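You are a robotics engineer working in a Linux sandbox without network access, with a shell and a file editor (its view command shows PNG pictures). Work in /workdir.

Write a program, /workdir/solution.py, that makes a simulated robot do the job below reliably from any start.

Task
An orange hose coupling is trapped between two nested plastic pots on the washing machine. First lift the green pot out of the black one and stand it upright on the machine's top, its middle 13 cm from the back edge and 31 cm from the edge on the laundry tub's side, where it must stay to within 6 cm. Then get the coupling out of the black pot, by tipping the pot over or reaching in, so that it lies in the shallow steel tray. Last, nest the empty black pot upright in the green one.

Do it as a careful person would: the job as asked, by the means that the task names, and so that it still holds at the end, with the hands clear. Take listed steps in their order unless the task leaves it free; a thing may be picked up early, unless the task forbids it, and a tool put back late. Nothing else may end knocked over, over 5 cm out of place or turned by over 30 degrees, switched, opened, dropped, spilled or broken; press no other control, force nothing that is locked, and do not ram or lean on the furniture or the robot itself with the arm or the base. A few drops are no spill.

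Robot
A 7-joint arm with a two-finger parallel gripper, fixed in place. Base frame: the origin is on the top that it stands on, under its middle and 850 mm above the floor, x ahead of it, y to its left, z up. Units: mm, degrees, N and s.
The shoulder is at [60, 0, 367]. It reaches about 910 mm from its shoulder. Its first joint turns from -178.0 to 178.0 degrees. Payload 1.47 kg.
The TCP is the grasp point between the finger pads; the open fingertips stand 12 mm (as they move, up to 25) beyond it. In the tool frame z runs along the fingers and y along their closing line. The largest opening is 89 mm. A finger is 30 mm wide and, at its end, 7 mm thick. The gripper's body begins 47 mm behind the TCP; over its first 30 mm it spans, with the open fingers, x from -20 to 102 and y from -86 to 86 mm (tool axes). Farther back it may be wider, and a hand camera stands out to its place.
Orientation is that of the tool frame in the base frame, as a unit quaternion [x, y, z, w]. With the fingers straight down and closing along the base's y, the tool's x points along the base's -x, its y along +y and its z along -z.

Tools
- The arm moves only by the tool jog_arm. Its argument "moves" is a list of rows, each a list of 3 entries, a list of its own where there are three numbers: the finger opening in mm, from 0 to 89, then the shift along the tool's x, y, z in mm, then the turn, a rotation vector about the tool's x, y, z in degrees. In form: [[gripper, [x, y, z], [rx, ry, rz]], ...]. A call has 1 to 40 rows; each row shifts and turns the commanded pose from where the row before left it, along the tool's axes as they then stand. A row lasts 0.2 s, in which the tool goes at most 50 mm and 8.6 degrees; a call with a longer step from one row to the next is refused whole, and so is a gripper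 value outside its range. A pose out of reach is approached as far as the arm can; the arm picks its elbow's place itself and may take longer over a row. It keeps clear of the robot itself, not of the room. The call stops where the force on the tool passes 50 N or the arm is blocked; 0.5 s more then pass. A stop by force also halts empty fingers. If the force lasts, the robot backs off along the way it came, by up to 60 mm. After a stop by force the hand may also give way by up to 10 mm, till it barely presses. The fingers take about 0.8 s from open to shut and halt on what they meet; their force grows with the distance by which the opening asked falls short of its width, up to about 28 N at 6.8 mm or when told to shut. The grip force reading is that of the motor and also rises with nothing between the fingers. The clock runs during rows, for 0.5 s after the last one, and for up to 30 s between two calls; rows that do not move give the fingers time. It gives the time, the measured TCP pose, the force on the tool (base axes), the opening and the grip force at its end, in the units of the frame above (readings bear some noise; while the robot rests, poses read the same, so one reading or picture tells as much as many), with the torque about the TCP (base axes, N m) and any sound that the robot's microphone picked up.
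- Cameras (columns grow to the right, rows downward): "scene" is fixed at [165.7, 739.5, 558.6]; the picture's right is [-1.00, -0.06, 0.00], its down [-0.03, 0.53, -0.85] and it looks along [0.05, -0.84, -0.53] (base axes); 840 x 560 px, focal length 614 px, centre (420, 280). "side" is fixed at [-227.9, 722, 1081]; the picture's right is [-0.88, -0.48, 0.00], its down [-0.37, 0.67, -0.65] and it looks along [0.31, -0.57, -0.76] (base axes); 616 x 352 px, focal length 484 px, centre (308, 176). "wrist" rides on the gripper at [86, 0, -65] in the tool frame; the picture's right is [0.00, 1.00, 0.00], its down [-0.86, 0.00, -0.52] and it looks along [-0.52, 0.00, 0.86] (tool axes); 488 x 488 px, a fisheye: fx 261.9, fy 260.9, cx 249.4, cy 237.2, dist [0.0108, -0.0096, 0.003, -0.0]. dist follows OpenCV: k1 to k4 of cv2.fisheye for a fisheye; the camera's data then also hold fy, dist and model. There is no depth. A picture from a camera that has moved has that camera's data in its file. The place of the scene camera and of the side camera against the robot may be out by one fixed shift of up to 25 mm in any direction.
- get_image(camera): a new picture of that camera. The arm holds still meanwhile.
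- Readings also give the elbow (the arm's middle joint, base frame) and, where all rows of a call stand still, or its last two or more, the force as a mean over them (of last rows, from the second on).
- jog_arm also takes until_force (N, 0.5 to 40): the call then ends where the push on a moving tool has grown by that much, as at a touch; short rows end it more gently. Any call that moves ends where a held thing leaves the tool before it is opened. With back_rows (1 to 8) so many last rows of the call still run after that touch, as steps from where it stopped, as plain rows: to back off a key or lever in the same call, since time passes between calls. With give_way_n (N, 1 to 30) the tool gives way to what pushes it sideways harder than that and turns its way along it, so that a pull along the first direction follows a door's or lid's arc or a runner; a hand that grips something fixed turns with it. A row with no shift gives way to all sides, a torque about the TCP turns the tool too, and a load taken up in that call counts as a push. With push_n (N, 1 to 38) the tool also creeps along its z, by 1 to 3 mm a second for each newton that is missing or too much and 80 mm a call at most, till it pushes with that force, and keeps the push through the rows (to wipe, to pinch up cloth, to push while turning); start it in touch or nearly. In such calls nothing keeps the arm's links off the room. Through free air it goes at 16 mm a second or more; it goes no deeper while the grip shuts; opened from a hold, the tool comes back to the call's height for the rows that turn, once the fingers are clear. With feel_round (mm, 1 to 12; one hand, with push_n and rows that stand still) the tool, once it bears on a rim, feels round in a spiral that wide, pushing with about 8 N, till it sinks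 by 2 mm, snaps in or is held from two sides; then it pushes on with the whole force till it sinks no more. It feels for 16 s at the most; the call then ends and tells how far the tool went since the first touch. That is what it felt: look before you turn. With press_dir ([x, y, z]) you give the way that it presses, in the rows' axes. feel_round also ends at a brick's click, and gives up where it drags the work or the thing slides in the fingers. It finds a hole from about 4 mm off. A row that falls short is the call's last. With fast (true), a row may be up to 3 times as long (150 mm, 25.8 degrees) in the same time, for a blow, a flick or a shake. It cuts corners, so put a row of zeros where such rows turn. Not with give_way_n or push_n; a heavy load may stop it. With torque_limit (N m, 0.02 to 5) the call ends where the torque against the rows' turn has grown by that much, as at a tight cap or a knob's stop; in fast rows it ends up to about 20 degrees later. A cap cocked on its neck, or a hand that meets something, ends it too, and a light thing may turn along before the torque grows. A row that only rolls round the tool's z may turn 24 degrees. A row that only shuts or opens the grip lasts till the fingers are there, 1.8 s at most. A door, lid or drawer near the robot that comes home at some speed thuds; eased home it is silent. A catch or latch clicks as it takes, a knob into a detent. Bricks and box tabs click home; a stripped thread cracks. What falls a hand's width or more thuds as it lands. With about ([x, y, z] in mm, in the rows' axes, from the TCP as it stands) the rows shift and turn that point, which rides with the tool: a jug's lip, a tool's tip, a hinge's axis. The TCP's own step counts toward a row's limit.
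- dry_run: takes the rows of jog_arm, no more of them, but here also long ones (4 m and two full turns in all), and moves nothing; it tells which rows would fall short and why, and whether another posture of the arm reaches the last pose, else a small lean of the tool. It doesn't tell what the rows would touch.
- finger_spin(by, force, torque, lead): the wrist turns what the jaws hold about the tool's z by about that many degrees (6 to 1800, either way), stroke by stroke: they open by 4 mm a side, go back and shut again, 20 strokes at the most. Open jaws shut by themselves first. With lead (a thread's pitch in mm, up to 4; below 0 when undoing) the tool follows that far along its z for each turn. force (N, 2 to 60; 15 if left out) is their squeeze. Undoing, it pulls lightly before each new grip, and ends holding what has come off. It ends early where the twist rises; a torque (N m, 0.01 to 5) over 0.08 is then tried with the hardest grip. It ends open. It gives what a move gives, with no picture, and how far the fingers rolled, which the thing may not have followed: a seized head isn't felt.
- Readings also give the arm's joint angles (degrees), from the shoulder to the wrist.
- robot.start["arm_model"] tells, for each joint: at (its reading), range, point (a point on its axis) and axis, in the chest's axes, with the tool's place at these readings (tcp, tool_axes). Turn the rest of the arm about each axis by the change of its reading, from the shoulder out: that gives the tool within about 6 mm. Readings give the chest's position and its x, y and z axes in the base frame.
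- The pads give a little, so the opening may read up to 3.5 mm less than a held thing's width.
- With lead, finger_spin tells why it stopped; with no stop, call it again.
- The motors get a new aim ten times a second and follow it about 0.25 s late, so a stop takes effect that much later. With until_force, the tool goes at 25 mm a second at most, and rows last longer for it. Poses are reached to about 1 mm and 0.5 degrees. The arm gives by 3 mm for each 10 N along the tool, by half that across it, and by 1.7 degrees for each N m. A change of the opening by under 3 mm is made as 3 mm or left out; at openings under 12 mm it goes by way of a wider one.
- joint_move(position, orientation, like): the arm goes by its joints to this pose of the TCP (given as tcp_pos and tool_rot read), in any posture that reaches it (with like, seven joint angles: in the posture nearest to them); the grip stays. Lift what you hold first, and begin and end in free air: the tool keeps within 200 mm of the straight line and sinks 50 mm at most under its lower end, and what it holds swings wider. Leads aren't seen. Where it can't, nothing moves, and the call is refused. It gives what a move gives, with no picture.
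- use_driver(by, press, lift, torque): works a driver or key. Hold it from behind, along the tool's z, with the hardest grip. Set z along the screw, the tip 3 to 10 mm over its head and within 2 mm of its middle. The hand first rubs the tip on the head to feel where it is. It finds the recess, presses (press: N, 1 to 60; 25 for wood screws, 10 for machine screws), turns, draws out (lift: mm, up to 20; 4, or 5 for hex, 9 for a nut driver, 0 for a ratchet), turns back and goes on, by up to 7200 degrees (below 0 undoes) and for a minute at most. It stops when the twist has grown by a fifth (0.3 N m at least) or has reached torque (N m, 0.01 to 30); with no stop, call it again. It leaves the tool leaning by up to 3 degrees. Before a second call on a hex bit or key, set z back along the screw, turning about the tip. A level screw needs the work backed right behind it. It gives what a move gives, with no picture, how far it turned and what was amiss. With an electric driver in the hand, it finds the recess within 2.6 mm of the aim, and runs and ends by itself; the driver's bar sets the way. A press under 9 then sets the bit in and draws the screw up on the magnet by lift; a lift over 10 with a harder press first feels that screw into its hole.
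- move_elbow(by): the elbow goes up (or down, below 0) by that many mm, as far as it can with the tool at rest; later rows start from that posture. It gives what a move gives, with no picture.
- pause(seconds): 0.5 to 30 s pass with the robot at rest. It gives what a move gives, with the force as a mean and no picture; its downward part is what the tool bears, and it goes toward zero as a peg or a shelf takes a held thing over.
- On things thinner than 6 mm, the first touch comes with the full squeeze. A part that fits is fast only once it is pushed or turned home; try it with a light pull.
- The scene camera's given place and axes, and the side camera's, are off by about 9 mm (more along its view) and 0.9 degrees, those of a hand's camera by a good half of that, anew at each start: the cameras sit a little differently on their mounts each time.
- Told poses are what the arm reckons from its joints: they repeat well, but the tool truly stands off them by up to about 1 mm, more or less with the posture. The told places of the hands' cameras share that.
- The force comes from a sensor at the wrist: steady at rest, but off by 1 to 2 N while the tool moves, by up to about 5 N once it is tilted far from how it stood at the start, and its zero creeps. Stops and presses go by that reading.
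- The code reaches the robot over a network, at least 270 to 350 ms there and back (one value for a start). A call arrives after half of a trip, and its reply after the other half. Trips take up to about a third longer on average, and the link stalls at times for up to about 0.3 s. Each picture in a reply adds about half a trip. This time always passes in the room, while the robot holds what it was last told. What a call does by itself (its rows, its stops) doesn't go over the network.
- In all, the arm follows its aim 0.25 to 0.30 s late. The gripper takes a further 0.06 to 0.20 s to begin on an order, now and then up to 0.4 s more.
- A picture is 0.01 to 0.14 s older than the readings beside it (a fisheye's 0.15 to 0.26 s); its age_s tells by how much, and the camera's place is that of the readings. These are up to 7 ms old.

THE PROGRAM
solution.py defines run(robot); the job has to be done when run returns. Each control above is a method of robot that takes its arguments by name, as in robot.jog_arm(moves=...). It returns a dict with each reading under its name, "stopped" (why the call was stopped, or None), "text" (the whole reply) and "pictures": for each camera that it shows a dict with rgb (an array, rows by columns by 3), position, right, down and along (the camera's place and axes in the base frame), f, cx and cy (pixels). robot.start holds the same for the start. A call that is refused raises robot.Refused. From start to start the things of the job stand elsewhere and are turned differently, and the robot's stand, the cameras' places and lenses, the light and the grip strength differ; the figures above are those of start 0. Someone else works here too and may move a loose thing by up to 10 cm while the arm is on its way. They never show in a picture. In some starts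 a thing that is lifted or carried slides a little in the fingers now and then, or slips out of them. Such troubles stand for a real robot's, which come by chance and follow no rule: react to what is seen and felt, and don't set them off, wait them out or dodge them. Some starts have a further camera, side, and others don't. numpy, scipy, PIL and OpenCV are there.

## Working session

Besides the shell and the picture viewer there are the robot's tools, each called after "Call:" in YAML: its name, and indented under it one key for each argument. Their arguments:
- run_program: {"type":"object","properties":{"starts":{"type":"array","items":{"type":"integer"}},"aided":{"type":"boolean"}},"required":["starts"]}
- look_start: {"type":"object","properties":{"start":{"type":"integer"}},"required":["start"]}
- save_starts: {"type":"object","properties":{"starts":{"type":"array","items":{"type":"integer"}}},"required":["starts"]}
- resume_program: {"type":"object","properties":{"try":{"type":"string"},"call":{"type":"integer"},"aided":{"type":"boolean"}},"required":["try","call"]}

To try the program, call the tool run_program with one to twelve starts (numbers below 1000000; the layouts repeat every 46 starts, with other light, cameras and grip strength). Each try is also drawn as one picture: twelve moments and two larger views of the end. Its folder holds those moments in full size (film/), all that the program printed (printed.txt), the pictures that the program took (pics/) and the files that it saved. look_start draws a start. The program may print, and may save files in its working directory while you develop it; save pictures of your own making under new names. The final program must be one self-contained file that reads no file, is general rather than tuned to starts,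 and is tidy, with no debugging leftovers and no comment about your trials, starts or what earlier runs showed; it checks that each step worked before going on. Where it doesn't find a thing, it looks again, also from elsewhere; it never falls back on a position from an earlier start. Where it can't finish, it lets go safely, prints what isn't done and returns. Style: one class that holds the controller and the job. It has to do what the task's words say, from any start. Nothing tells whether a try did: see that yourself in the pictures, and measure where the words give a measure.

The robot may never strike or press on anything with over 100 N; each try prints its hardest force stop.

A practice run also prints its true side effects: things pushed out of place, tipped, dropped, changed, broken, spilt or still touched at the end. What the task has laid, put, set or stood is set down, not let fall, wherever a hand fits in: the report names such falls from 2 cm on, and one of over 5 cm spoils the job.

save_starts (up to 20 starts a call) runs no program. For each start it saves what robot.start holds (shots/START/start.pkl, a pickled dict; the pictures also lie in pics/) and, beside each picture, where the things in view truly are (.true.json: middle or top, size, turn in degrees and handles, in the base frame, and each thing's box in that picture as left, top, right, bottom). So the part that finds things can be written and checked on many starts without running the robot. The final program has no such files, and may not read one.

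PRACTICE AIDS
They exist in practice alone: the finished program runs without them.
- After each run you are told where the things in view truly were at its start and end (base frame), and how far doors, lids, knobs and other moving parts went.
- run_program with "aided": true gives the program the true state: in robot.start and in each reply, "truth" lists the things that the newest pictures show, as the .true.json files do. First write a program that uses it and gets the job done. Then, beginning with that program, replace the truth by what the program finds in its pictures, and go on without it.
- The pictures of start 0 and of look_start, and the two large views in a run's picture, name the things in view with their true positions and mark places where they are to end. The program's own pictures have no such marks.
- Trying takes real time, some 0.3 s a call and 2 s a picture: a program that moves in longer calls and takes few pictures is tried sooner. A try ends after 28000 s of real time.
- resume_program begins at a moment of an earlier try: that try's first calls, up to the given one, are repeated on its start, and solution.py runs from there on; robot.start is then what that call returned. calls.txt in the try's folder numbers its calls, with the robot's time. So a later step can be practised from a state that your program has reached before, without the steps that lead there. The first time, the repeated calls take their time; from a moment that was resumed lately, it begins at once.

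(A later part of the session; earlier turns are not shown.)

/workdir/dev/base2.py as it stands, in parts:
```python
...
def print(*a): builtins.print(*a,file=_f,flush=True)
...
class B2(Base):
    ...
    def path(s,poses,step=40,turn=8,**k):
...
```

View /tmp/a.png

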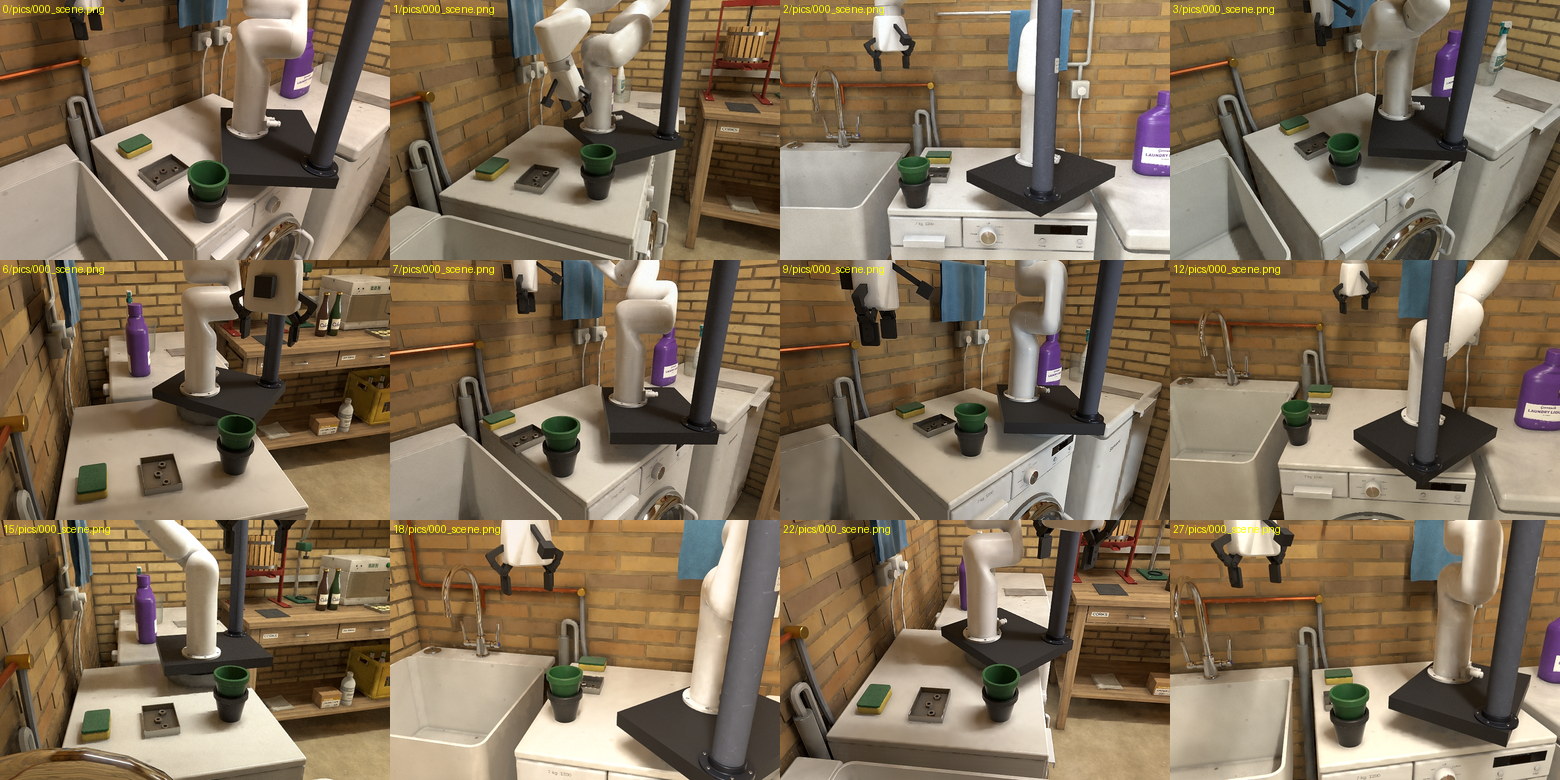

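```bash
cd /workdir && mkdir -p src && cat > src/v.py <<'E'
from types import SimpleNamespace as Record

import cv2
import numpy as np
from scipy.optimize import least_squares, minimize
from scipy.spatial.transform import Rotation

UP = np.array([0.0, 0.0, 1.0])
POT_HEIGHT, RIM_OUT, RIM_IN = 81.0, 43.5, 37.5


def unit(heading):
    a = np.radians(heading)
    return np.stack([np.cos(a), np.sin(a), np.zeros_like(a)], -1)


def make_view(picture):
    rgb = picture["rgb"].astype(np.float32)
    pale, unclipped = rgb.min(2), rgb.max(2) < 245
    white = np.median(rgb[unclipped & (pale >= np.percentile(pale[unclipped], 88))], 0)
    return Record(
        rgb=rgb / white, free=np.ones(rgb.shape[:2], np.float32), dist=picture.get("dist"),
        position=np.array(picture["position"], float),
        axes=np.c_[picture["right"], picture["down"], picture["along"]],
        focal=np.array([picture["f"], picture.get("fy", picture["f"])]),
        centre=np.array([picture["cx"], picture["cy"]]))


def remounted(view, mount):
    return Record(**{**vars(view), "position": view.position + view.axes @ mount[:3],
                     "axes": view.axes @ Rotation.from_rotvec(mount[3:], degrees=True).as_matrix()})


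def project(view, points):
    q = (points - view.position) @ view.axes
    if view.dist is None:
        return view.centre + view.focal * q[..., :2] / np.maximum(q[..., 2:], 1.0)
    r = np.hypot(q[..., 0], q[..., 1]) + 1e-9
    t = np.arctan2(r, q[..., 2])
    bent = t * np.polyval([*view.dist[::-1], 1.0], t * t)
    return view.centre + view.focal * q[..., :2] * (bent / r)[..., None]


def mask_hand(view, tcp, axes, opening):
    rows, cols = np.indices(view.free.shape)
    view.free[np.hypot(cols - view.centre[0], rows - view.centre[1]) > 285] = 0
    reach = 27 - 11 * (opening / 89) ** 2
    half = opening / 2
    parts = [[(x, side * y, z) for x in (-17, 17) for y, z in shape]
             for side in (-1, 1)
             for shape in ([(half - 3, reach), (half + 11, reach), (half - 3, -25), (half + 20, -25)],
                           [(half - 3, reach - 42), (half + 27, reach - 42), (0, -70), (half + 55, -70)])]
    for part in parts:
        pixels = project(view, tcp + np.array(part) @ axes.T)
        cv2.fillConvexPoly(view.free, cv2.convexHull(np.int32(pixels)), 0)
    view.free[int(project(view, tcp + axes @ [0, 0, -47])[1]):] = 0


def sample(image, pixels):
    return cv2.remap(image, pixels.astype(np.float32), None, cv2.INTER_LINEAR)
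E
cat > dev/ld.py <<'E'
import sys,pickle,glob,json
sys.path.insert(0,'/workdir/src')
from v import *
RUNS=['runs/006_start1']+[f'runs/007_start{s}' for s in (0,2,3,5,6,7,12,15)]
def load(run):
    out={}
    for tag,cam,p,l,T in pickle.load(open(f'/workdir/{run}/log.pkl','rb')):
        v=make_view(p); v.l=l; v.T=T; v.tcp=np.array(l['tcp_pos']); v.R=Rotation.from_quat(l['tool_rot']).as_matrix()
        if cam=='wrist': mask_hand(v,v.tcp,v.R,l['grip_width'])
        out[tag]=v
    return out
def u8(rgb): return np.clip(rgb*200,0,255).astype(np.uint8)
def save(ims,cols,path='/tmp/a.png'):
    h,w=ims[0].shape[:2]
    ims=list(ims)+[np.zeros_like(ims[0])]*(-len(ims)%cols)
    M=np.vstack([np.hstack(ims[i:i+cols]) for i in range(0,len(ims),cols)])
    cv2.imwrite(path,M[...,::-1] if M.ndim==3 else M)
E
cat > /tmp/t.py <<'E'
import sys; sys.path.insert(0,'/workdir/dev')
from ld import *
ims=[]
for r,tags in ((RUNS[4],['s1','pre_green','regrip_coup']),(RUNS[7],['c3','pre_coup','grip_black'])):
  V=load(r)
  for t in tags:
    v=V[t]; o=u8(v.rgb**0.7); c,_=cv2.findContours(v.free.astype(np.uint8),cv2.RETR_LIST,cv2.CHAIN_APPROX_NONE); cv2.drawContours(o,c,-1,(255,0,255),1); ims.append(o)
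save(ims,3)
E
python /tmp/t.py
```

```text
(no output)
```

View /tmp/a.png

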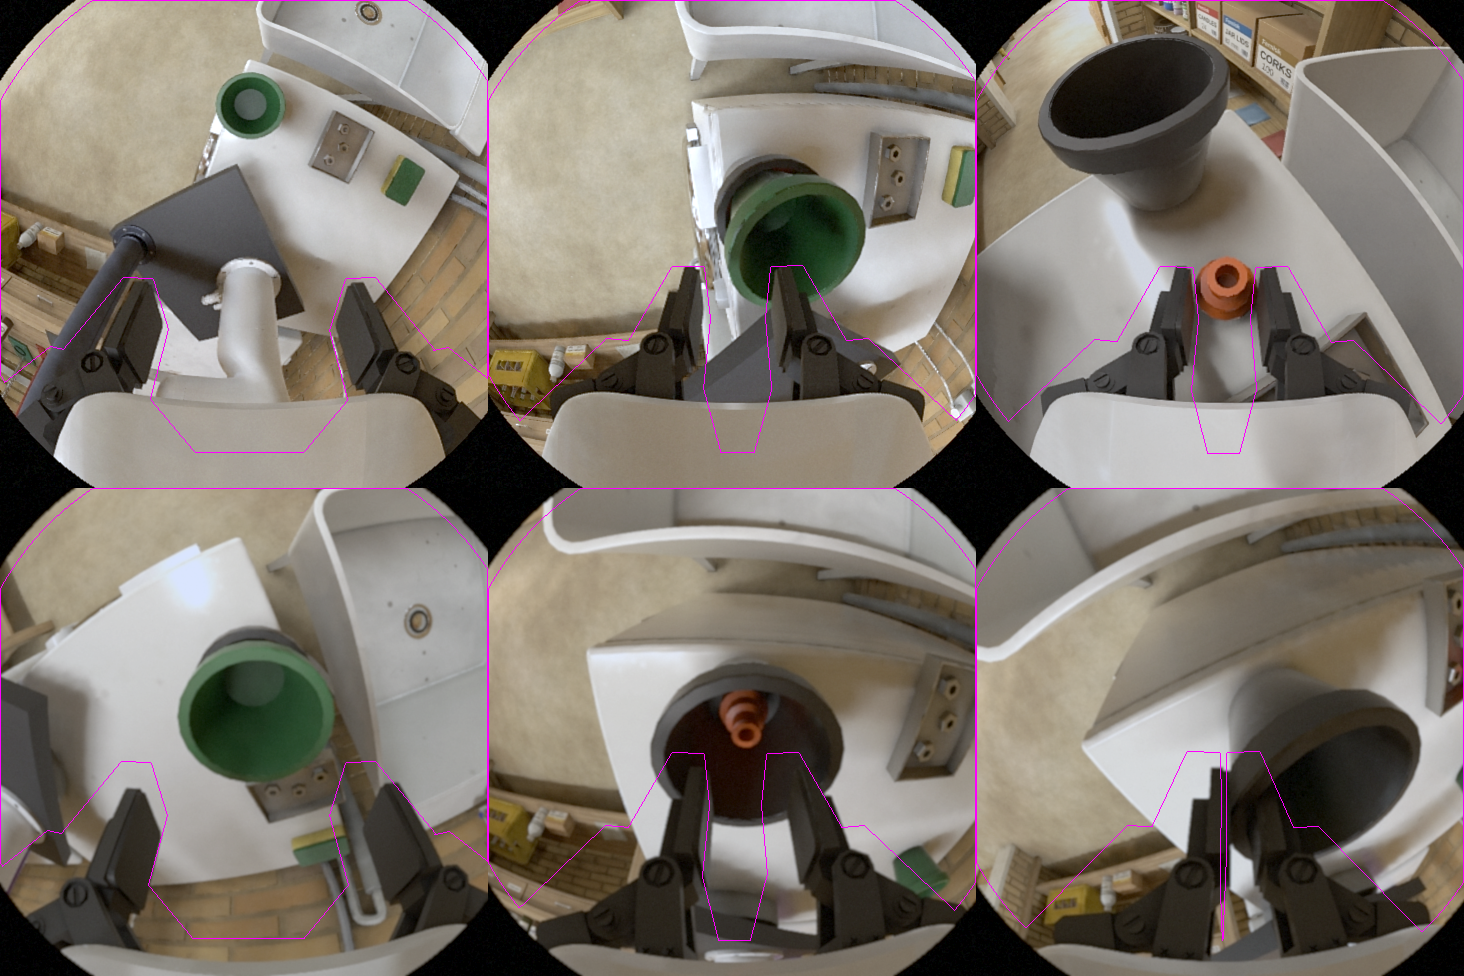

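```bash
cd /workdir && python - <<'E'
s=open('src/v.py').read()
s=s.replace("view.free[int(project(view, tcp + axes @ [0, 0, -47])[1]):] = 0","view.free[int(view.centre[1] + 0.56 * view.focal[1]):] = 0")
s+='''

def greenness(rgb):
    r, g, b = np.moveaxis(rgb, -1, 0)
    return np.clip((g - np.maximum(r, b)) / (g + 0.05) / 0.2, 0, 1)


def blackness(rgb):
    return np.clip((0.5 - rgb.max(-1)) / 0.2, 0, 1) * (1 - greenness(rgb))


def plan_view(view, middle, z, half, step):
    """The picture as laid on the level plane at height z, with the lie of its edges."""
    span = np.arange(-half, half + step / 2, step)
    points = np.stack([*np.meshgrid(middle[0] + span, middle[1] + span), np.full((len(span),) * 2, z)], -1)
    pixels = project(view, points)
    rgb = sample(view.rgb, pixels)
    seen = cv2.erode(np.float32(sample(view.free, pixels) > 0.99), np.ones((5, 5)))
    smooth = cv2.GaussianBlur(np.sqrt(rgb + 0.02), (0, 0), 0.8)
    gx, gy = (cv2.Sobel(smooth, cv2.CV_32F, *d, scale=1 / 8) for d in ((1, 0), (0, 1)))
    weight = seen / ((gx * gx + gy * gy).sum(2) + 0.012 ** 2)
    return Record(points=points, step=step, rgb=rgb, seen=seen,
                  edges=((gx * gx - gy * gy).sum(2) * weight, (2 * gx * gy).sum(2) * weight))


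def mean_along(plan, image, offsets, weights=1.0):
    """For each place of the plan, the weighted mean of the image at these offsets from it."""
    cells = np.rint(offsets[:, :2] / plan.step).astype(int)
    n = np.abs(cells).max()
    kernel = np.zeros((2 * n + 1,) * 2, np.float32)
    np.add.at(kernel, (cells[:, 1] + n, cells[:, 0] + n), weights / len(cells))
    return cv2.filter2D(np.float32(image), -1, kernel, borderType=cv2.BORDER_CONSTANT)


def outline_score(plan, offsets, normals):
    """How well edges follow an outline, given by its points and their normals' headings."""
    twice = unit(2 * normals)
    return sum(mean_along(plan, plan.edges[i], offsets, twice[:, i]) for i in (0, 1))


def peak(plan, score):
    index = np.unravel_index(np.argmax(score), score.shape)
    return float(score[index]), plan.points[index].copy()


AROUND = np.arange(0.0, 360.0, 3.0)


def spot_rim(view, colour, middle, z, half):
    """Best match for the rim of an upright pot at height z: score and the rim's centre."""
    plan = plan_view(view, middle, z, half + 50, 2.0)
    ring = unit(AROUND)
    tint = colour(plan.rgb) * plan.seen
    seen = np.maximum(mean_along(plan, plan.seen, 41 * ring), 0.6)
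    inside = np.minimum(mean_along(plan, tint, 40 * ring), mean_along(plan, tint, 33 * ring)) / seen
    outside = mean_along(plan, tint, 52 * ring) / seen
    edges = sum(outline_score(plan, r * ring, AROUND) for r in (RIM_OUT, RIM_IN)) / (2 * seen)
    return peak(plan, np.clip(inside - 0.5 * outside, 0, 1) * (edges + 0.2))


def rim_edges(view, centre, axes=np.eye(3), reach=3.0):
    """Pixels on those edges of a rim that stand against something behind: (ring points, pixels)."""
    ring = unit(AROUND) @ axes.T
    to_camera = view.position - centre
    facing = (ring @ to_camera - RIM_OUT) / np.linalg.norm(to_camera)
    radius = np.where(facing < 0, RIM_OUT, RIM_IN)
    shifts = np.arange(-reach - 0.5, reach + 0.6, 0.25)
    pixels = project(view, centre + (radius[:, None] + shifts)[..., None] * ring[:, None])
    profile = sample(cv2.GaussianBlur(np.sqrt(view.rgb + 0.02), (0, 0), 0.7), pixels)
    slope = np.linalg.norm(profile[:, 4:] - profile[:, :-4], axis=2)
    best, index = slope.argmax(1), np.arange(len(ring))
    good = (sample(view.free, pixels).min(1) > 0.99) & (slope.max(1) > 0.02)
    good &= (best > 0) & (best < slope.shape[1] - 1)
    return (radius[:, None] * unit(AROUND))[good], pixels[index, best + 2][good]
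'''
open('src/v.py','w').write(s)
E
cat > /tmp/t.py <<'E'
import sys; sys.path.insert(0,'/workdir/dev')
from ld import *
import time
ims=[]
for r in RUNS:
  V=load(r); o=[]
  for t,col,z in [('s1',greenness,133),('s2',greenness,133),('c1',greenness,133),('c3',greenness,133),('c4',greenness,133),('pre_green',greenness,133),('rel_green',greenness,81),('over_black',blackness,81),('pre_coup',blackness,81),('pre_black',blackness,81),('end',blackness,106)]:
    if t not in V: continue
    v=V[t]; t0=time.time()
    sc,c=spot_rim(v,col,np.array([200,50,0]),z,380)
    P=[np.array(x['centre']) for x in v.T if x['name']=='plastic pot' and abs(x['centre'][2]+40-z)<6]
    e=min([np.linalg.norm(p[:2]-c[:2]) for p in P]+[999])
    s2=max(spot_rim(v,col,np.array([200,50,0]),zz,380)[0] for zz in (81,106,133) if zz!=z)
    o.append(f'{t}:{sc:.2f}/{s2:.2f} e{e:.0f}')
  print(r[-7:],' '.join(o))
print(time.time()-t0)
E
python /tmp/t.py
```

```text
_start1 s1:1.05/0.96 e11 s2:0.83/0.89 e18 c1:0.85/0.72 e9 c3:1.06/0.55 e7 c4:1.02/0.47 e6 pre_green:0.94/0.55 e4 rel_green:0.96/0.33 e2 over_black:1.01/0.39 e7 pre_coup:0.96/0.37 e8 pre_black:0.96/0.31 e4 end:0.82/0.59 e7
_start0 s1:1.10/0.85 e2 s2:0.99/0.89 e9 c1:0.89/0.55 e4 c3:0.90/0.48 e4 c4:0.89/0.39 e4 pre_green:0.85/0.49 e2 rel_green:0.78/0.42 e5 over_black:0.88/0.47 e3 pre_coup:0.66/0.36 e6 pre_black:0.92/0.33 e7 end:0.60/0.78 e999
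_start2 s1:1.15/0.90 e8 s2:1.03/0.79 e7 c1:0.92/0.57 e7 c3:0.90/0.47 e6 c4:0.97/0.42 e6 pre_green:0.90/0.48 e4 rel_green:0.93/0.53 e6 over_black:0.97/0.45 e1 pre_coup:0.79/0.39 e4 pre_black:0.91/0.50 e7 end:0.85/0.55 e3
_start3 s1:0.98/0.90 e4 s2:0.98/0.89 e4 c1:0.69/0.74 e2 c3:1.08/0.55 e0 c4:1.01/0.45 e3 pre_green:0.95/0.57 e4 rel_green:0.91/0.31 e3 over_black:0.83/0.33 e5 pre_coup:0.75/0.34 e1 pre_black:1.05/0.33 e3 end:0.50/0.63 e999
_start5 s1:1.12/1.12 e4 s2:0.93/0.99 e11 c1:0.86/0.79 e4 c3:1.06/0.61 e4 c4:1.02/0.51 e4 pre_green:1.02/0.67 e6 rel_green:0.91/0.36 e5 over_black:0.87/0.29 e4 pre_coup:0.88/0.29 e7 pre_black:1.08/0.35 e7 end:0.75/0.68 e6
_start6 s1:1.11/0.86 e4 s2:0.90/0.65 e2 c1:0.92/0.59 e3 c3:0.97/0.49 e3 c4:0.89/0.42 e7 pre_green:0.81/0.49 e2 rel_green:0.90/0.52 e9 over_black:0.92/0.49 e7 pre_coup:0.69/0.39 e7 pre_black:0.88/0.54 e3 end:0.87/0.56 e6
_start7 s1:1.12/1.05 e5 s2:1.04/0.85 e9 c1:0.95/0.75 e9 c3:1.07/0.52 e6 c4:1.02/0.50 e8 pre_green:0.98/0.52 e9 rel_green:0.81/0.30 e7 over_black:0.92/0.29 e6 pre_coup:0.86/0.29 e9 pre_black:0.99/0.28 e8 end:0.82/0.53 e8
start12 s1:1.13/0.77 e9 s2:1.01/0.64 e6 c1:0.93/0.56 e8 c3:0.81/0.43 e6 c4:0.90/0.46 e6 pre_green:0.62/0.45 e17 rel_green:0.82/0.69 e9 over_black:0.75/0.71 e9 pre_coup:0.69/0.53 e15 pre_black:0.63/0.71 e13 end:0.78/0.68 e9
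start15 s1:0.98/0.70 e0 s2:0.90/0.68 e2 c1:0.93/0.61 e0 c3:0.95/0.47 e0 c4:0.88/0.41 e2 pre_green:0.85/0.49 e2 rel_green:0.82/0.50 e7 over_black:0.92/0.45 e3 pre_coup:0.70/0.42 e4 pre_black:0.94/0.55 e1 end:0.79/0.51 e4
0.29105305671691895
```

```bash
cd /workdir && python - <<'E'
s=open('src/v.py').read()
s=s[:s.index('def rim_edges')]
s+='''def rim_edges(view, centre, axes=np.eye(3), reach=3.0):
    """Rays (camera axes) to those edges of a rim that stand against something behind, and their radii."""
    ring = unit(AROUND) @ axes.T
    to_camera = view.position - centre
    radius = np.where(ring @ to_camera < RIM_OUT, RIM_OUT, RIM_IN)
    shifts = np.arange(-reach - 0.5, reach + 0.6, 0.25)
    points = centre + (radius[:, None] + shifts)[..., None] * ring[:, None]
    pixels = project(view, points)
    profile = sample(cv2.GaussianBlur(np.sqrt(view.rgb + 0.02), (0, 0), 0.7), pixels)
    slope = np.linalg.norm(profile[:, 4:] - profile[:, :-4], axis=2)
    best = slope.argmax(1)
    good = (sample(view.free, pixels).min(1) > 0.99) & (slope.max(1) > 0.02)
    good &= (best > 0) & (best < slope.shape[1] - 1)
    return (points[np.arange(len(ring)), best + 2][good] - view.position) @ view.axes, radius[good]


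def rim_misfit(view, edges, centre, normal=UP):
    rays = edges[0] @ view.axes.T
    hits = view.position + rays * (((centre - view.position) @ normal) / (rays @ normal))[:, None]
    return np.linalg.norm(hits - centre, axis=1) - edges[1]


def refine_rim(view, centre, free_height=False):
    """The rim's centre to a fraction of a mm, and the share of the rim that bears it out."""
    free = np.array([1, 1, free_height])
    for reach in (3.5, 2.0):
        edges = rim_edges(view, centre, reach=reach)
        fit = least_squares(lambda d: np.r_[rim_misfit(view, edges, centre + d * free), d / 20],
                            np.zeros(3), loss="cauchy", f_scale=0.5)
        centre = centre + fit.x * free
    return centre, np.sum(np.abs(fit.fun[:-3]) < 0.8) / len(AROUND)


def fit_mount(views, centres):
    """The hand camera's true seat (shift, turn) from views of one rim; also the rim and each view's misfit."""
    edges = [rim_edges(view, centre, reach=2.0) for view, centre in zip(views, centres)]
    start = np.mean(centres, 0)

    def misfits(x):
        return [rim_misfit(remounted(view, x[:6]), e, start + x[6:]) for view, e in zip(views, edges)]

    def residuals(x):
        return np.r_[np.concatenate(misfits(x)) / 3, x[:6] / [16, 16, 16, 1.6, 1.6, 1.6], x[8] / 4]

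    x = least_squares(residuals, np.zeros(9), loss="soft_l1", f_scale=0.5).x
    x = least_squares(residuals, x, loss="cauchy", f_scale=0.25).x
    return x[:6], start + x[6:], [np.median(np.abs(m)) for m in misfits(x)]
'''
open('src/v.py','w').write(s)
E
cat > /tmp/t.py <<'E'
import sys; sys.path.insert(0,'/workdir/dev')
from ld import *
np.set_printoptions(suppress=True,precision=1)
ims=[]; M={}
def tr(v,z,c):
    P=[np.array(x['centre']) for x in v.T if x['name']=='plastic pot' and abs(x['centre'][2]+40-z)<6]
    return min(P,key=lambda p:np.linalg.norm(p[:2]-c[:2]))*[1,1,0]+[0,0,z] if P else np.full(3,np.nan)
for r in RUNS:
  V=load(r); vs=[];cs=[];q=[]
  for t in ['s1','s2','c1','c2','c3','c4','c5']:
    v=V[t]; sc,c=spot_rim(v,greenness,np.array([200,50,0]),133,380); c,sh=refine_rim(v,c,True); vs.append(v); cs.append(c); q.append(round(sh,2))
  m,c,mis=fit_mount(vs,cs); M[r]=m
  print(r[-7:],m,m[3:]*10,'err',c-tr(V['s1'],133,c),'mis',np.array(mis),np.array(q))
  o=[]
  for t,col,z in [('s1',greenness,133),('pre_green',greenness,133),('rel_green',greenness,81),('over_black',blackness,81),('pre_coup',blackness,81),('pre_black',blackness,81),('end',blackness,106)]:
    if t not in V: continue
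    v=remounted(V[t],m); sc,c=spot_rim(v,col,np.array([200,50,0]),z,380); c1,sh=refine_rim(v,c); c2,sh2=refine_rim(v,c,True)
    o.append(f'{t[:7]}:{sc:.2f},{sh:.2f}{(c1-tr(v,z,c))[:2]}dz{c2[2]-z:.1f}')
  print('    ',' '.join(o))
pickle.dump(M,open('/tmp/mounts.pkl','wb'))
E
python /tmp/t.py
```

```text
_start1 [ 3.4 11.4 -7.2  0.8 -2.   0.1] [  7.7 -20.    0.9] err [ 4.1 -1.5  9.6] mis [1.1 4.  0.7 0.9 0.4 0.6 1. ] [0.5 0.5 0.5 1.  1.  0.9 0.5]
     s1:1.04,0.32[-0.7 -0.6]dz-8.5 pre_gre:0.88,0.30[-3.3 -6.9]dz-3.1 rel_gre:0.96,0.51[-8.3 -0.2]dz0.7 over_bl:0.99,0.55[ 2.3 -8.9]dz0.0 pre_cou:0.87,0.38[ 3.1 -8.9]dz-1.7 pre_bla:0.94,0.48[-2.  -9.3]dz6.9 end:0.82,0.55[-7.1 -2.7]dz-0.1
_start0 [ 6.5  1.9  7.2  0.6 -0.6 -0.1] [ 6.1 -6.3 -0.7] err [ 1.6 -2.1 -0.6] mis [1.4 2.  1.2 2.  0.6 1.5 2.2] [0.5 0.5 0.5 1.  0.5 0.5 0.7]
     s1:1.11,0.38[ 3.6 -0.7]dz-5.1 pre_gre:0.99,0.41[ 1.3 -3.3]dz4.5 rel_gre:0.85,0.44[-3.6 -1.2]dz5.1 over_bl:0.92,0.33[ 5.  -6.1]dz-2.6 pre_cou:0.72,0.30[6.  2.5]dz1.7 pre_bla:0.59,0.45[-1.2 -7.8]dz-0.9 end:0.55,0.25[nan nan]dz-9.3
_start2 [-2.4  9.1  1.7  0.6  0.1 -0.3] [ 6.1  1.4 -3. ] err [0.6 1.3 5.1] mis [0.7 1.1 1.7 0.4 6.  0.6 1. ] [0.5 0.5 0.5 0.5 0.6 0.6 0.5]
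     s1:1.15,0.40[1.5 1.3]dz-26.8 pre_gre:0.85,0.38[-3.9 -0.9]dz2.0 rel_gre:0.90,0.23[-8.3  5.1]dz-6.3 over_bl:0.96,0.28[-4.1 -5.2]dz-6.8 pre_cou:0.74,0.31[-3.6 -1.6]dz3.2 pre_bla:0.88,0.40[-3.5  0.3]dz1.6 end:0.84,0.34[-3.   2.9]dz-6.8
_start3 [ 0.7 -2.3 -0.4 -0.3  0.1  0.1] [-3.1  0.8  0.6] err [ 0.1 -0.2  0.5] mis [1.2 1.1 3.  1.  1.  0.3 0.3] [0.5 0.6 0.5 1.  1.  0.9 1. ]
     s1:0.97,0.44[ 0.4 -1.2]dz6.2 pre_gre:0.94,0.53[-1.3  2.7]dz-2.0 rel_gre:0.91,0.84[1.8 0.7]dz-1.0 over_bl:0.81,0.78[-0.  -0.4]dz-0.8 pre_cou:0.76,0.38[0.4 0.3]dz-3.0 pre_bla:1.04,0.38[5.7 4.2]dz-1.9 end:0.49,0.23[nan nan]dz-8.7
_start5 [ 3.8  4.6 -0.9  0.8 -1.  -0.8] [  7.6 -10.4  -7.8] err [-0.1  0.5  0.5] mis [3.  1.1 1.5 0.9 0.4 0.5 0.4] [0.9 0.6 0.4 1.  0.9 1.  1. ]
     s1:1.14,0.36[-0.7 -1.1]dz16.2 pre_gre:1.02,0.57[-0.6  1.4]dz-2.6 rel_gre:0.91,0.66[1.  2.9]dz-1.7 over_bl:0.92,0.69[-0.1  0.5]dz0.8 pre_cou:0.87,0.49[0.8 0.4]dz-1.4 pre_bla:1.09,0.48[-0.2  4.3]dz-2.6 end:0.78,0.33[ 5.3 -0.9]dz1.6
_start6 [-0.1  1.4 -4.5  0.  -0.8  0.3] [ 0.2 -8.2  3. ] err [0.  0.8 3.9] mis [0.9 0.8 0.5 3.8 0.4 1.  0.7] [0.5 0.6 0.5 1.  0.4 0.5 0.5]
     s1:1.12,0.52[-0.8  1.5]dz4.1 pre_gre:0.72,0.39[-1.8 -3.3]dz0.7 rel_gre:0.85,0.38[-4.5 -1. ]dz2.3 over_bl:0.84,0.19[-1.1 -5.4]dz-6.0 pre_cou:0.71,0.24[4.1 2.6]dz-4.2 pre_bla:0.79,0.35[-1.8 -2.9]dz2.4 end:0.79,0.34[-3.9 -0. ]dz1.1
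_start7 [ 1.8  7.1  6.4  0.7  0.1 -0.3] [ 7.   1.  -2.9] err [ 0.9 -0.9  0.9] mis [1.6 0.9 2.3 0.9 0.3 0.6 5.3] [0.5 0.5 0.5 0.9 1.  0.8 0.5]
     s1:1.11,0.34[-0.9 -0.7]dz16.3 pre_gre:0.96,0.72[-0.2  1. ]dz-0.6 rel_gre:0.82,0.71[0.1 1.8]dz-0.3 over_bl:0.88,0.61[-0.3 -1.1]dz1.9 pre_cou:0.86,0.63[ 1.  -1.6]dz0.2 pre_bla:1.02,0.74[-1.4  1. ]dz0.1 end:0.82,0.61[1.9 0.4]dz2.4
start12 [-7.8 -3.9 -5.  -1.9  1.   0.8] [-19.4   9.7   7.8] err [ 1.5 -1.2  2.2] mis [0.9 0.7 2.1 2.2 0.4 0.5 1.6] [0.5 0.6 0.6 0.7 0.6 0.4 0.7]
     s1:1.13,0.48[-0.1  1.6]dz1.2 pre_gre:0.52,0.22[  2.9 -19.9]dz-1.7 rel_gre:0.64,0.29[-11.8 -12.5]dz0.3 over_bl:0.58,0.20[ 8.5 -1.8]dz0.8 pre_cou:0.61,0.20[12.4  5.5]dz2.7 pre_bla:0.56,0.24[12.1  5.9]dz0.0 end:0.64,0.52[-4.7 -4.1]dz1.9
start15 [-1.3  1.  -0.4 -0.1 -0.1  0.4] [-0.9 -1.1  4. ] err [ 1.  -0.   1.4] mis [0.9 0.7 0.6 3.1 0.5 0.7 0.6] [0.5 0.6 0.5 1.  0.5 0.5 0.5]
     s1:0.97,0.47[-1.2 -2.4]dz-3.8 pre_gre:0.84,0.34[-1.5  4.1]dz1.0 rel_gre:0.81,0.34[-1.4  1.6]dz2.2 over_bl:0.91,0.34[-3.8 -2.4]dz2.0 pre_cou:0.70,0.28[-0.8  3.5]dz10.1 pre_bla:0.91,0.37[-0.3  0.3]dz1.8 end:0.78,0.40[0.9 1.4]dz-0.8
```

```bash
cd /workdir && cat > /tmp/t.py <<'E'
import sys; sys.path.insert(0,'/workdir/dev')
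from ld import *
ims=[]
for r in (RUNS[3],RUNS[8]):
  V=load(r)
  for t,col,z in [('s1',greenness,133),('c1',greenness,133),('c3',greenness,133),('c4',greenness,133),('pre_green',greenness,133),('over_black',blackness,81),('pre_coup',blackness,81),('pre_black',blackness,81)]:
    v=V[t]; sc,c=spot_rim(v,col,np.array([200,50,0]),z,380)
    p=plan_view(v,c,z,60,0.33); o=u8(p.rgb**0.6*1.3)
    n=o.shape[0]//2
    for a in np.arange(0,360,15):
      for R in (43.5,37.5):
        q=unit(a)*R/0.33; cv2.circle(o,(int(n+q[0]),int(n+q[1])),1,(255,0,0),-1)
    ims.append(o)
save(ims,4)
E
python /tmp/t.py
```

```text
(no output)
```

View /tmp/a.png

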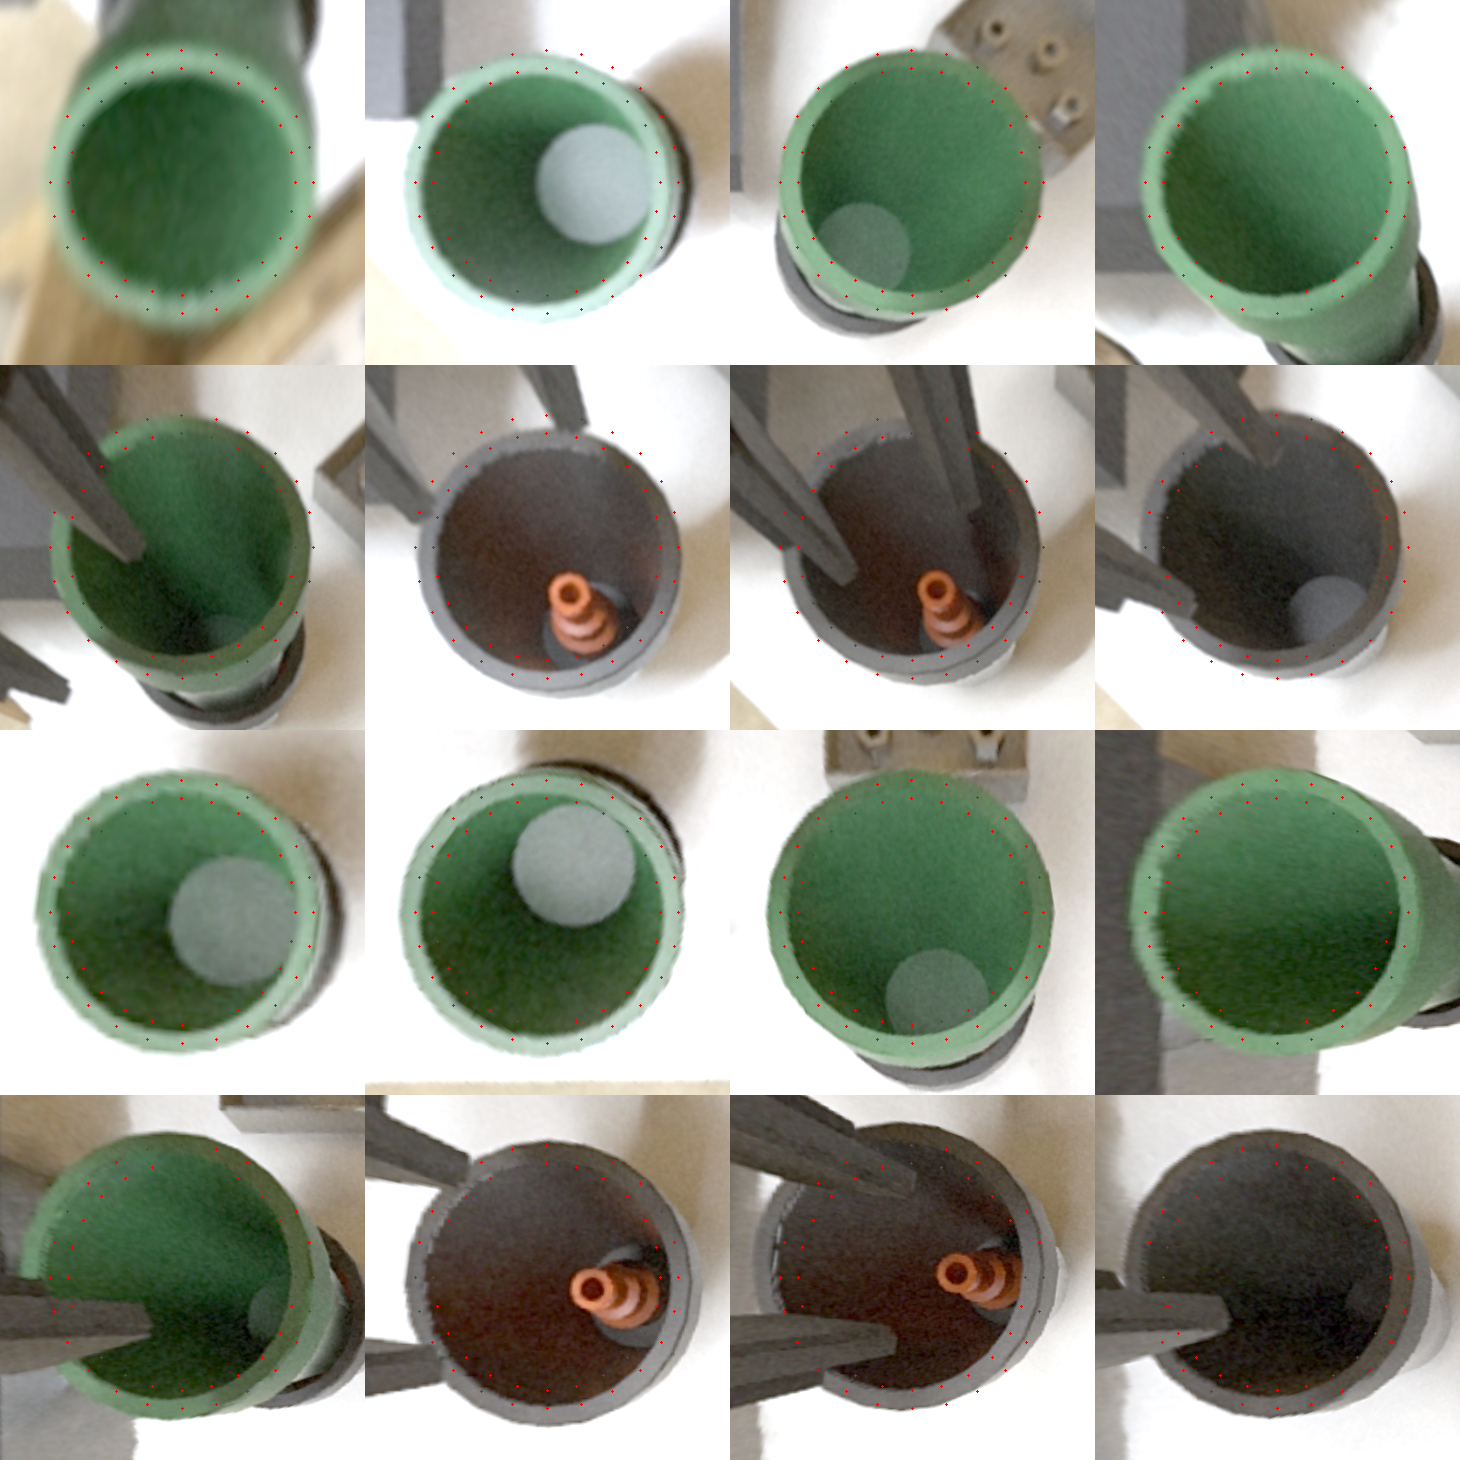

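```bash
cd /workdir && python - <<'E'
import pickle,numpy as np,json,glob
for s in range(30):
    S=pickle.load(open(f'shots/{s}/start.pkl','rb'))
    T={}
    for f in sorted(glob.glob(f'shots/{s}/pics/*.true.json')):
        for t in json.load(open(f))['things']:
            T.setdefault((t['name'],t.get('foot_top_z',[0])[0]>0),t)
    w=S['pictures']['wrist']; R=__import__('scipy.spatial.transform',fromlist=['x']).Rotation.from_quat(S['tool_rot']).as_matrix()
    print(s,[(k[0][:6],t.get('size'),t.get('foot_top_z')) for k,t in T.items() if k[0] in('plastic pot','parts tray','hose coupling')].__repr__().replace('.0','').replace(', ',','),round(w['f'],1),round(w['cx']),round(w['cy']),((np.array(w['position'])-S['tcp_pos'])@R).round())
E
```

```text
0 [('plasti',[87,87,81],[52,133]),('parts ',[120,90,22],[0,22]),('plasti',[87,87,81],[0,81])] 261.9 249 237 [ 86.   1. -65.]
1 [('plasti',[87,87,81],[52,133]),('parts ',[120,90,22],[0,22]),('plasti',[87,87,81],[0,81])] 261.9 249 237 [ 87.   0. -65.]
2 [('plasti',[87,87,81],[52,133]),('parts ',[120,90,22],[0,22]),('plasti',[87,87,81],[0,81])] 261.9 249 237 [ 87.  -0. -64.]
3 [('plasti',[87,87,81],[52,133]),('parts ',[120,90,22],[0,22]),('plasti',[87,87,81],[0,81])] 261.9 249 237 [ 87.  -0. -65.]
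4 [('plasti',[87,87,81],[52,133]),('parts ',[120,90,22],[0,22]),('plasti',[87,87,81],[0,81])] 261.9 249 237 [ 86.   1. -65.]
5 [('plasti',[87,87,81],[52,133]),('parts ',[120,90,22],[0,22]),('plasti',[87,87,81],[0,81])] 261.9 249 237 [ 86.   1. -65.]
6 [('plasti',[87,87,81],[52,133]),('parts ',[120,90,22],[0,22]),('plasti',[87,87,81],[0,81])] 261.9 249 237 [ 87.   1. -65.]
7 [('plasti',[87,87,81],[52,133]),('parts ',[120,90,22],[0,22]),('plasti',[87,87,81],[0,81])] 261.9 249 237 [ 86.  -0. -65.]
8 [('plasti',[87,87,81],[52,133]),('parts ',[120,90,22],[0,22]),('plasti',[87,87,81],[0,81])] 261.9 249 237 [ 85.   1. -65.]
9 [('plasti',[87,87,81],[52,133]),('parts ',[120,90,22],[0,22]),('plasti',[87,87,81],[0,81])] 261.9 249 237 [ 87.   0. -65.]
10 [('plasti',[87,87,81],[52,133]),('parts ',[120,90,22],[0,22]),('plasti',[87,87,81],[0,81])] 261.9 249 237 [ 86.   1. -65.]
11 [('plasti',[87,87,81],[52,133]),('parts ',[120,90,22],[0,22]),('plasti',[87,87,81],[0,81])] 261.9 249 237 [ 86.  -1. -65.]
12 [('plasti',[87,87,81],[52,133]),('parts ',[120,90,22],[0,22]),('plasti',[87,87,81],[0,81])] 261.9 249 237 [ 86.  -1. -65.]
13 [('plasti',[87,87,81],[52,133]),('parts ',[120,90,22],[0,22]),('plasti',[87,87,81],[0,81])] 261.9 249 237 [ 87.   0. -65.]
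14 [('plasti',[87,87,81],[52,133]),('parts ',[120,90,22],[0,22]),('plasti',[87,87,81],[0,81])] 261.9 249 237 [ 87.   0. -65.]
15 [('plasti',[87,87,81],[52,133]),('parts ',[120,90,22],[0,22]),('plasti',[87,87,81],[0,81])] 261.9 249 237 [ 87.   1. -65.]
16 [('plasti',[87,87,81],[52,133]),('parts ',[120,90,22],[0,22]),('plasti',[87,87,81],[0,81])] 261.9 249 237 [ 86.   0. -65.]
17 [('plasti',[87,87,81],[52,133]),('parts ',[120,90,22],[0,22]),('plasti',[87,87,81],[0,81])] 261.9 249 237 [ 87.  -0. -65.]
18 [('plasti',[87,87,81],[52,133]),('parts ',[120,90,22],[0,22]),('plasti',[87,87,81],[0,81])] 261.9 249 237 [ 86.   1. -65.]
19 [('plasti',[87,87,81],[52,133]),('parts ',[120,90,22],[0,22]),('plasti',[87,87,81],[0,81])] 261.9 249 237 [ 86.   1. -65.]
20 [('plasti',[87,87,81],[52,133]),('parts ',[120,90,22],[0,22]),('plasti',[87,87,81],[0,81])] 261.9 249 237 [ 87.   1. -65.]
21 [('plasti',[87,87,81],[52,133]),('parts ',[120,90,22],[0,22]),('plasti',[87,87,81],[0,81])] 261.9 249 237 [ 90.   0. -63.]
22 [('plasti',[87,87,81],[52,133]),('parts ',[120,90,22],[0,22]),('plasti',[87,87,81],[0,81])] 261.9 249 237 [ 86.  -1. -65.]
23 [('plasti',[87,87,81],[52,133]),('parts ',[120,90,22],[0,22]),('plasti',[87,87,81],[0,81])] 261.9 249 237 [ 87.  -0. -65.]
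24 [('plasti',[87,87,81],[52,133]),('parts ',[120,90,22],[0,22]),('plasti',[87,87,81],[0,81])] 261.9 249 237 [ 86.  -1. -65.]
25 [('plasti',[87,87,81],[52,133]),('parts ',[120,90,22],[0,22]),('plasti',[87,87,81],[0,81])] 261.9 249 237 [ 87.  -0. -65.]
26 [('plasti',[87,87,81],[52,133]),('parts ',[120,90,22],[0,22]),('plasti',[87,87,81],[0,81])] 261.9 249 237 [ 87.  -1. -65.]
27 [('plasti',[87,87,81],[52,133]),('parts ',[120,90,22],[0,22]),('plasti',[87,87,81],[0,81])] 261.9 249 237 [ 87.   0. -65.]
28 [('plasti',[87,87,81],[52,133]),('parts ',[120,90,22],[0,22]),('plasti',[87,87,81],[0,81])] 261.9 249 237 [ 86.  -1. -65.]
29 [('plasti',[87,87,81],[52,133]),('parts ',[120,90,22],[0,22]),('plasti',[87,87,81],[0,81])] 261.9 249 237 [ 86.   1. -65.]
```

```bash
cd /workdir && cat > /tmp/t.py <<'E'
import sys; sys.path.insert(0,'/workdir/dev')
from ld import *
ims=[]
for r in (RUNS[1],RUNS[2],RUNS[3],RUNS[4],RUNS[5],RUNS[6],RUNS[7],RUNS[8]):
  V=load(r); v=V['c3']; print(r,[ (t['size'],t['centre']) for t in v.T if t['name']=='plastic pot'],v.focal,v.centre,v.dist,v.rgb.shape)
  sc,c=spot_rim(v,greenness,np.array([200,50,0]),133,380)
  p=plan_view(v,c,133,75,0.42); o=u8(p.rgb**0.6*1.1); n=o.shape[0]//2
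  cv2.circle(o,(n,n),int(43.5/0.42),(255,0,0),1); cv2.putText(o,r[-7:],(5,20),0,0.6,(255,0,0)); ims.append(o)
  v=V['tray1']; t=[t for t in v.T if t['name']=='parts tray'][0]
  p=plan_view(v,np.array(t['centre']),22,75,0.42); o=u8(p.rgb**0.6*1.1)
  P=np.array([unit(t['yaw'])*a*60+unit(t['yaw']+90)*b*45 for a,b in((1,1),(1,-1),(-1,-1),(-1,1))])[:,:2]/0.42+n
  cv2.polylines(o,[np.int32(P)],True,(255,0,0),1); ims.append(o)
save(ims,4)
E
python /tmp/t.py
```

```text
runs/007_start0 [([87.0, 87.0, 81.0], [173.0, 252.0, 93.0]), ([87.0, 87.0, 81.0], [172.0, 252.0, 41.0])] [261.9 260.9] [249.4 237.2] [ 0.0108 -0.0096  0.003  -0.    ] (488, 488, 3)
runs/007_start2 [([87.0, 87.0, 81.0], [235.0, 331.0, 93.0]), ([87.0, 87.0, 81.0], [235.0, 331.0, 41.0])] [261.9 260.9] [249.4 237.2] [ 0.0108 -0.0096  0.003  -0.    ] (488, 488, 3)
runs/007_start3 [([87.0, 87.0, 81.0], [200.0, 242.0, 93.0]), ([87.0, 87.0, 81.0], [200.0, 243.0, 41.0])] [261.9 260.9] [249.4 237.2] [ 0.0108 -0.0096  0.003  -0.    ] (488, 488, 3)
runs/007_start5 [([87.0, 87.0, 81.0], [199.0, 296.0, 93.0]), ([87.0, 87.0, 81.0], [199.0, 296.0, 41.0])] [261.9 260.9] [249.4 237.2] [ 0.0108 -0.0096  0.003  -0.    ] (488, 488, 3)
runs/007_start6 [([87.0, 87.0, 81.0], [237.0, 208.0, 93.0]), ([87.0, 87.0, 81.0], [237.0, 209.0, 41.0])] [261.9 260.9] [249.4 237.2] [ 0.0108 -0.0096  0.003  -0.    ] (488, 488, 3)
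runs/007_start7 [([87.0, 87.0, 81.0], [259.0, 231.0, 93.0]), ([87.0, 87.0, 81.0], [259.0, 231.0, 41.0])] [261.9 260.9] [249.4 237.2] [ 0.0108 -0.0096  0.003  -0.    ] (488, 488, 3)
runs/007_start12 [([87.0, 87.0, 81.0], [327.0, 298.0, 93.0]), ([87.0, 87.0, 81.0], [327.0, 298.0, 41.0])] [261.9 260.9] [249.4 237.2] [ 0.0108 -0.0096  0.003  -0.    ] (488, 488, 3)
runs/007_start15 [([87.0, 87.0, 81.0], [284.0, 30.0, 93.0]), ([87.0, 87.0, 81.0], [284.0, 30.0, 41.0])] [261.9 260.9] [249.4 237.2] [ 0.0108 -0.0096  0.003  -0.    ] (488, 488, 3)
```

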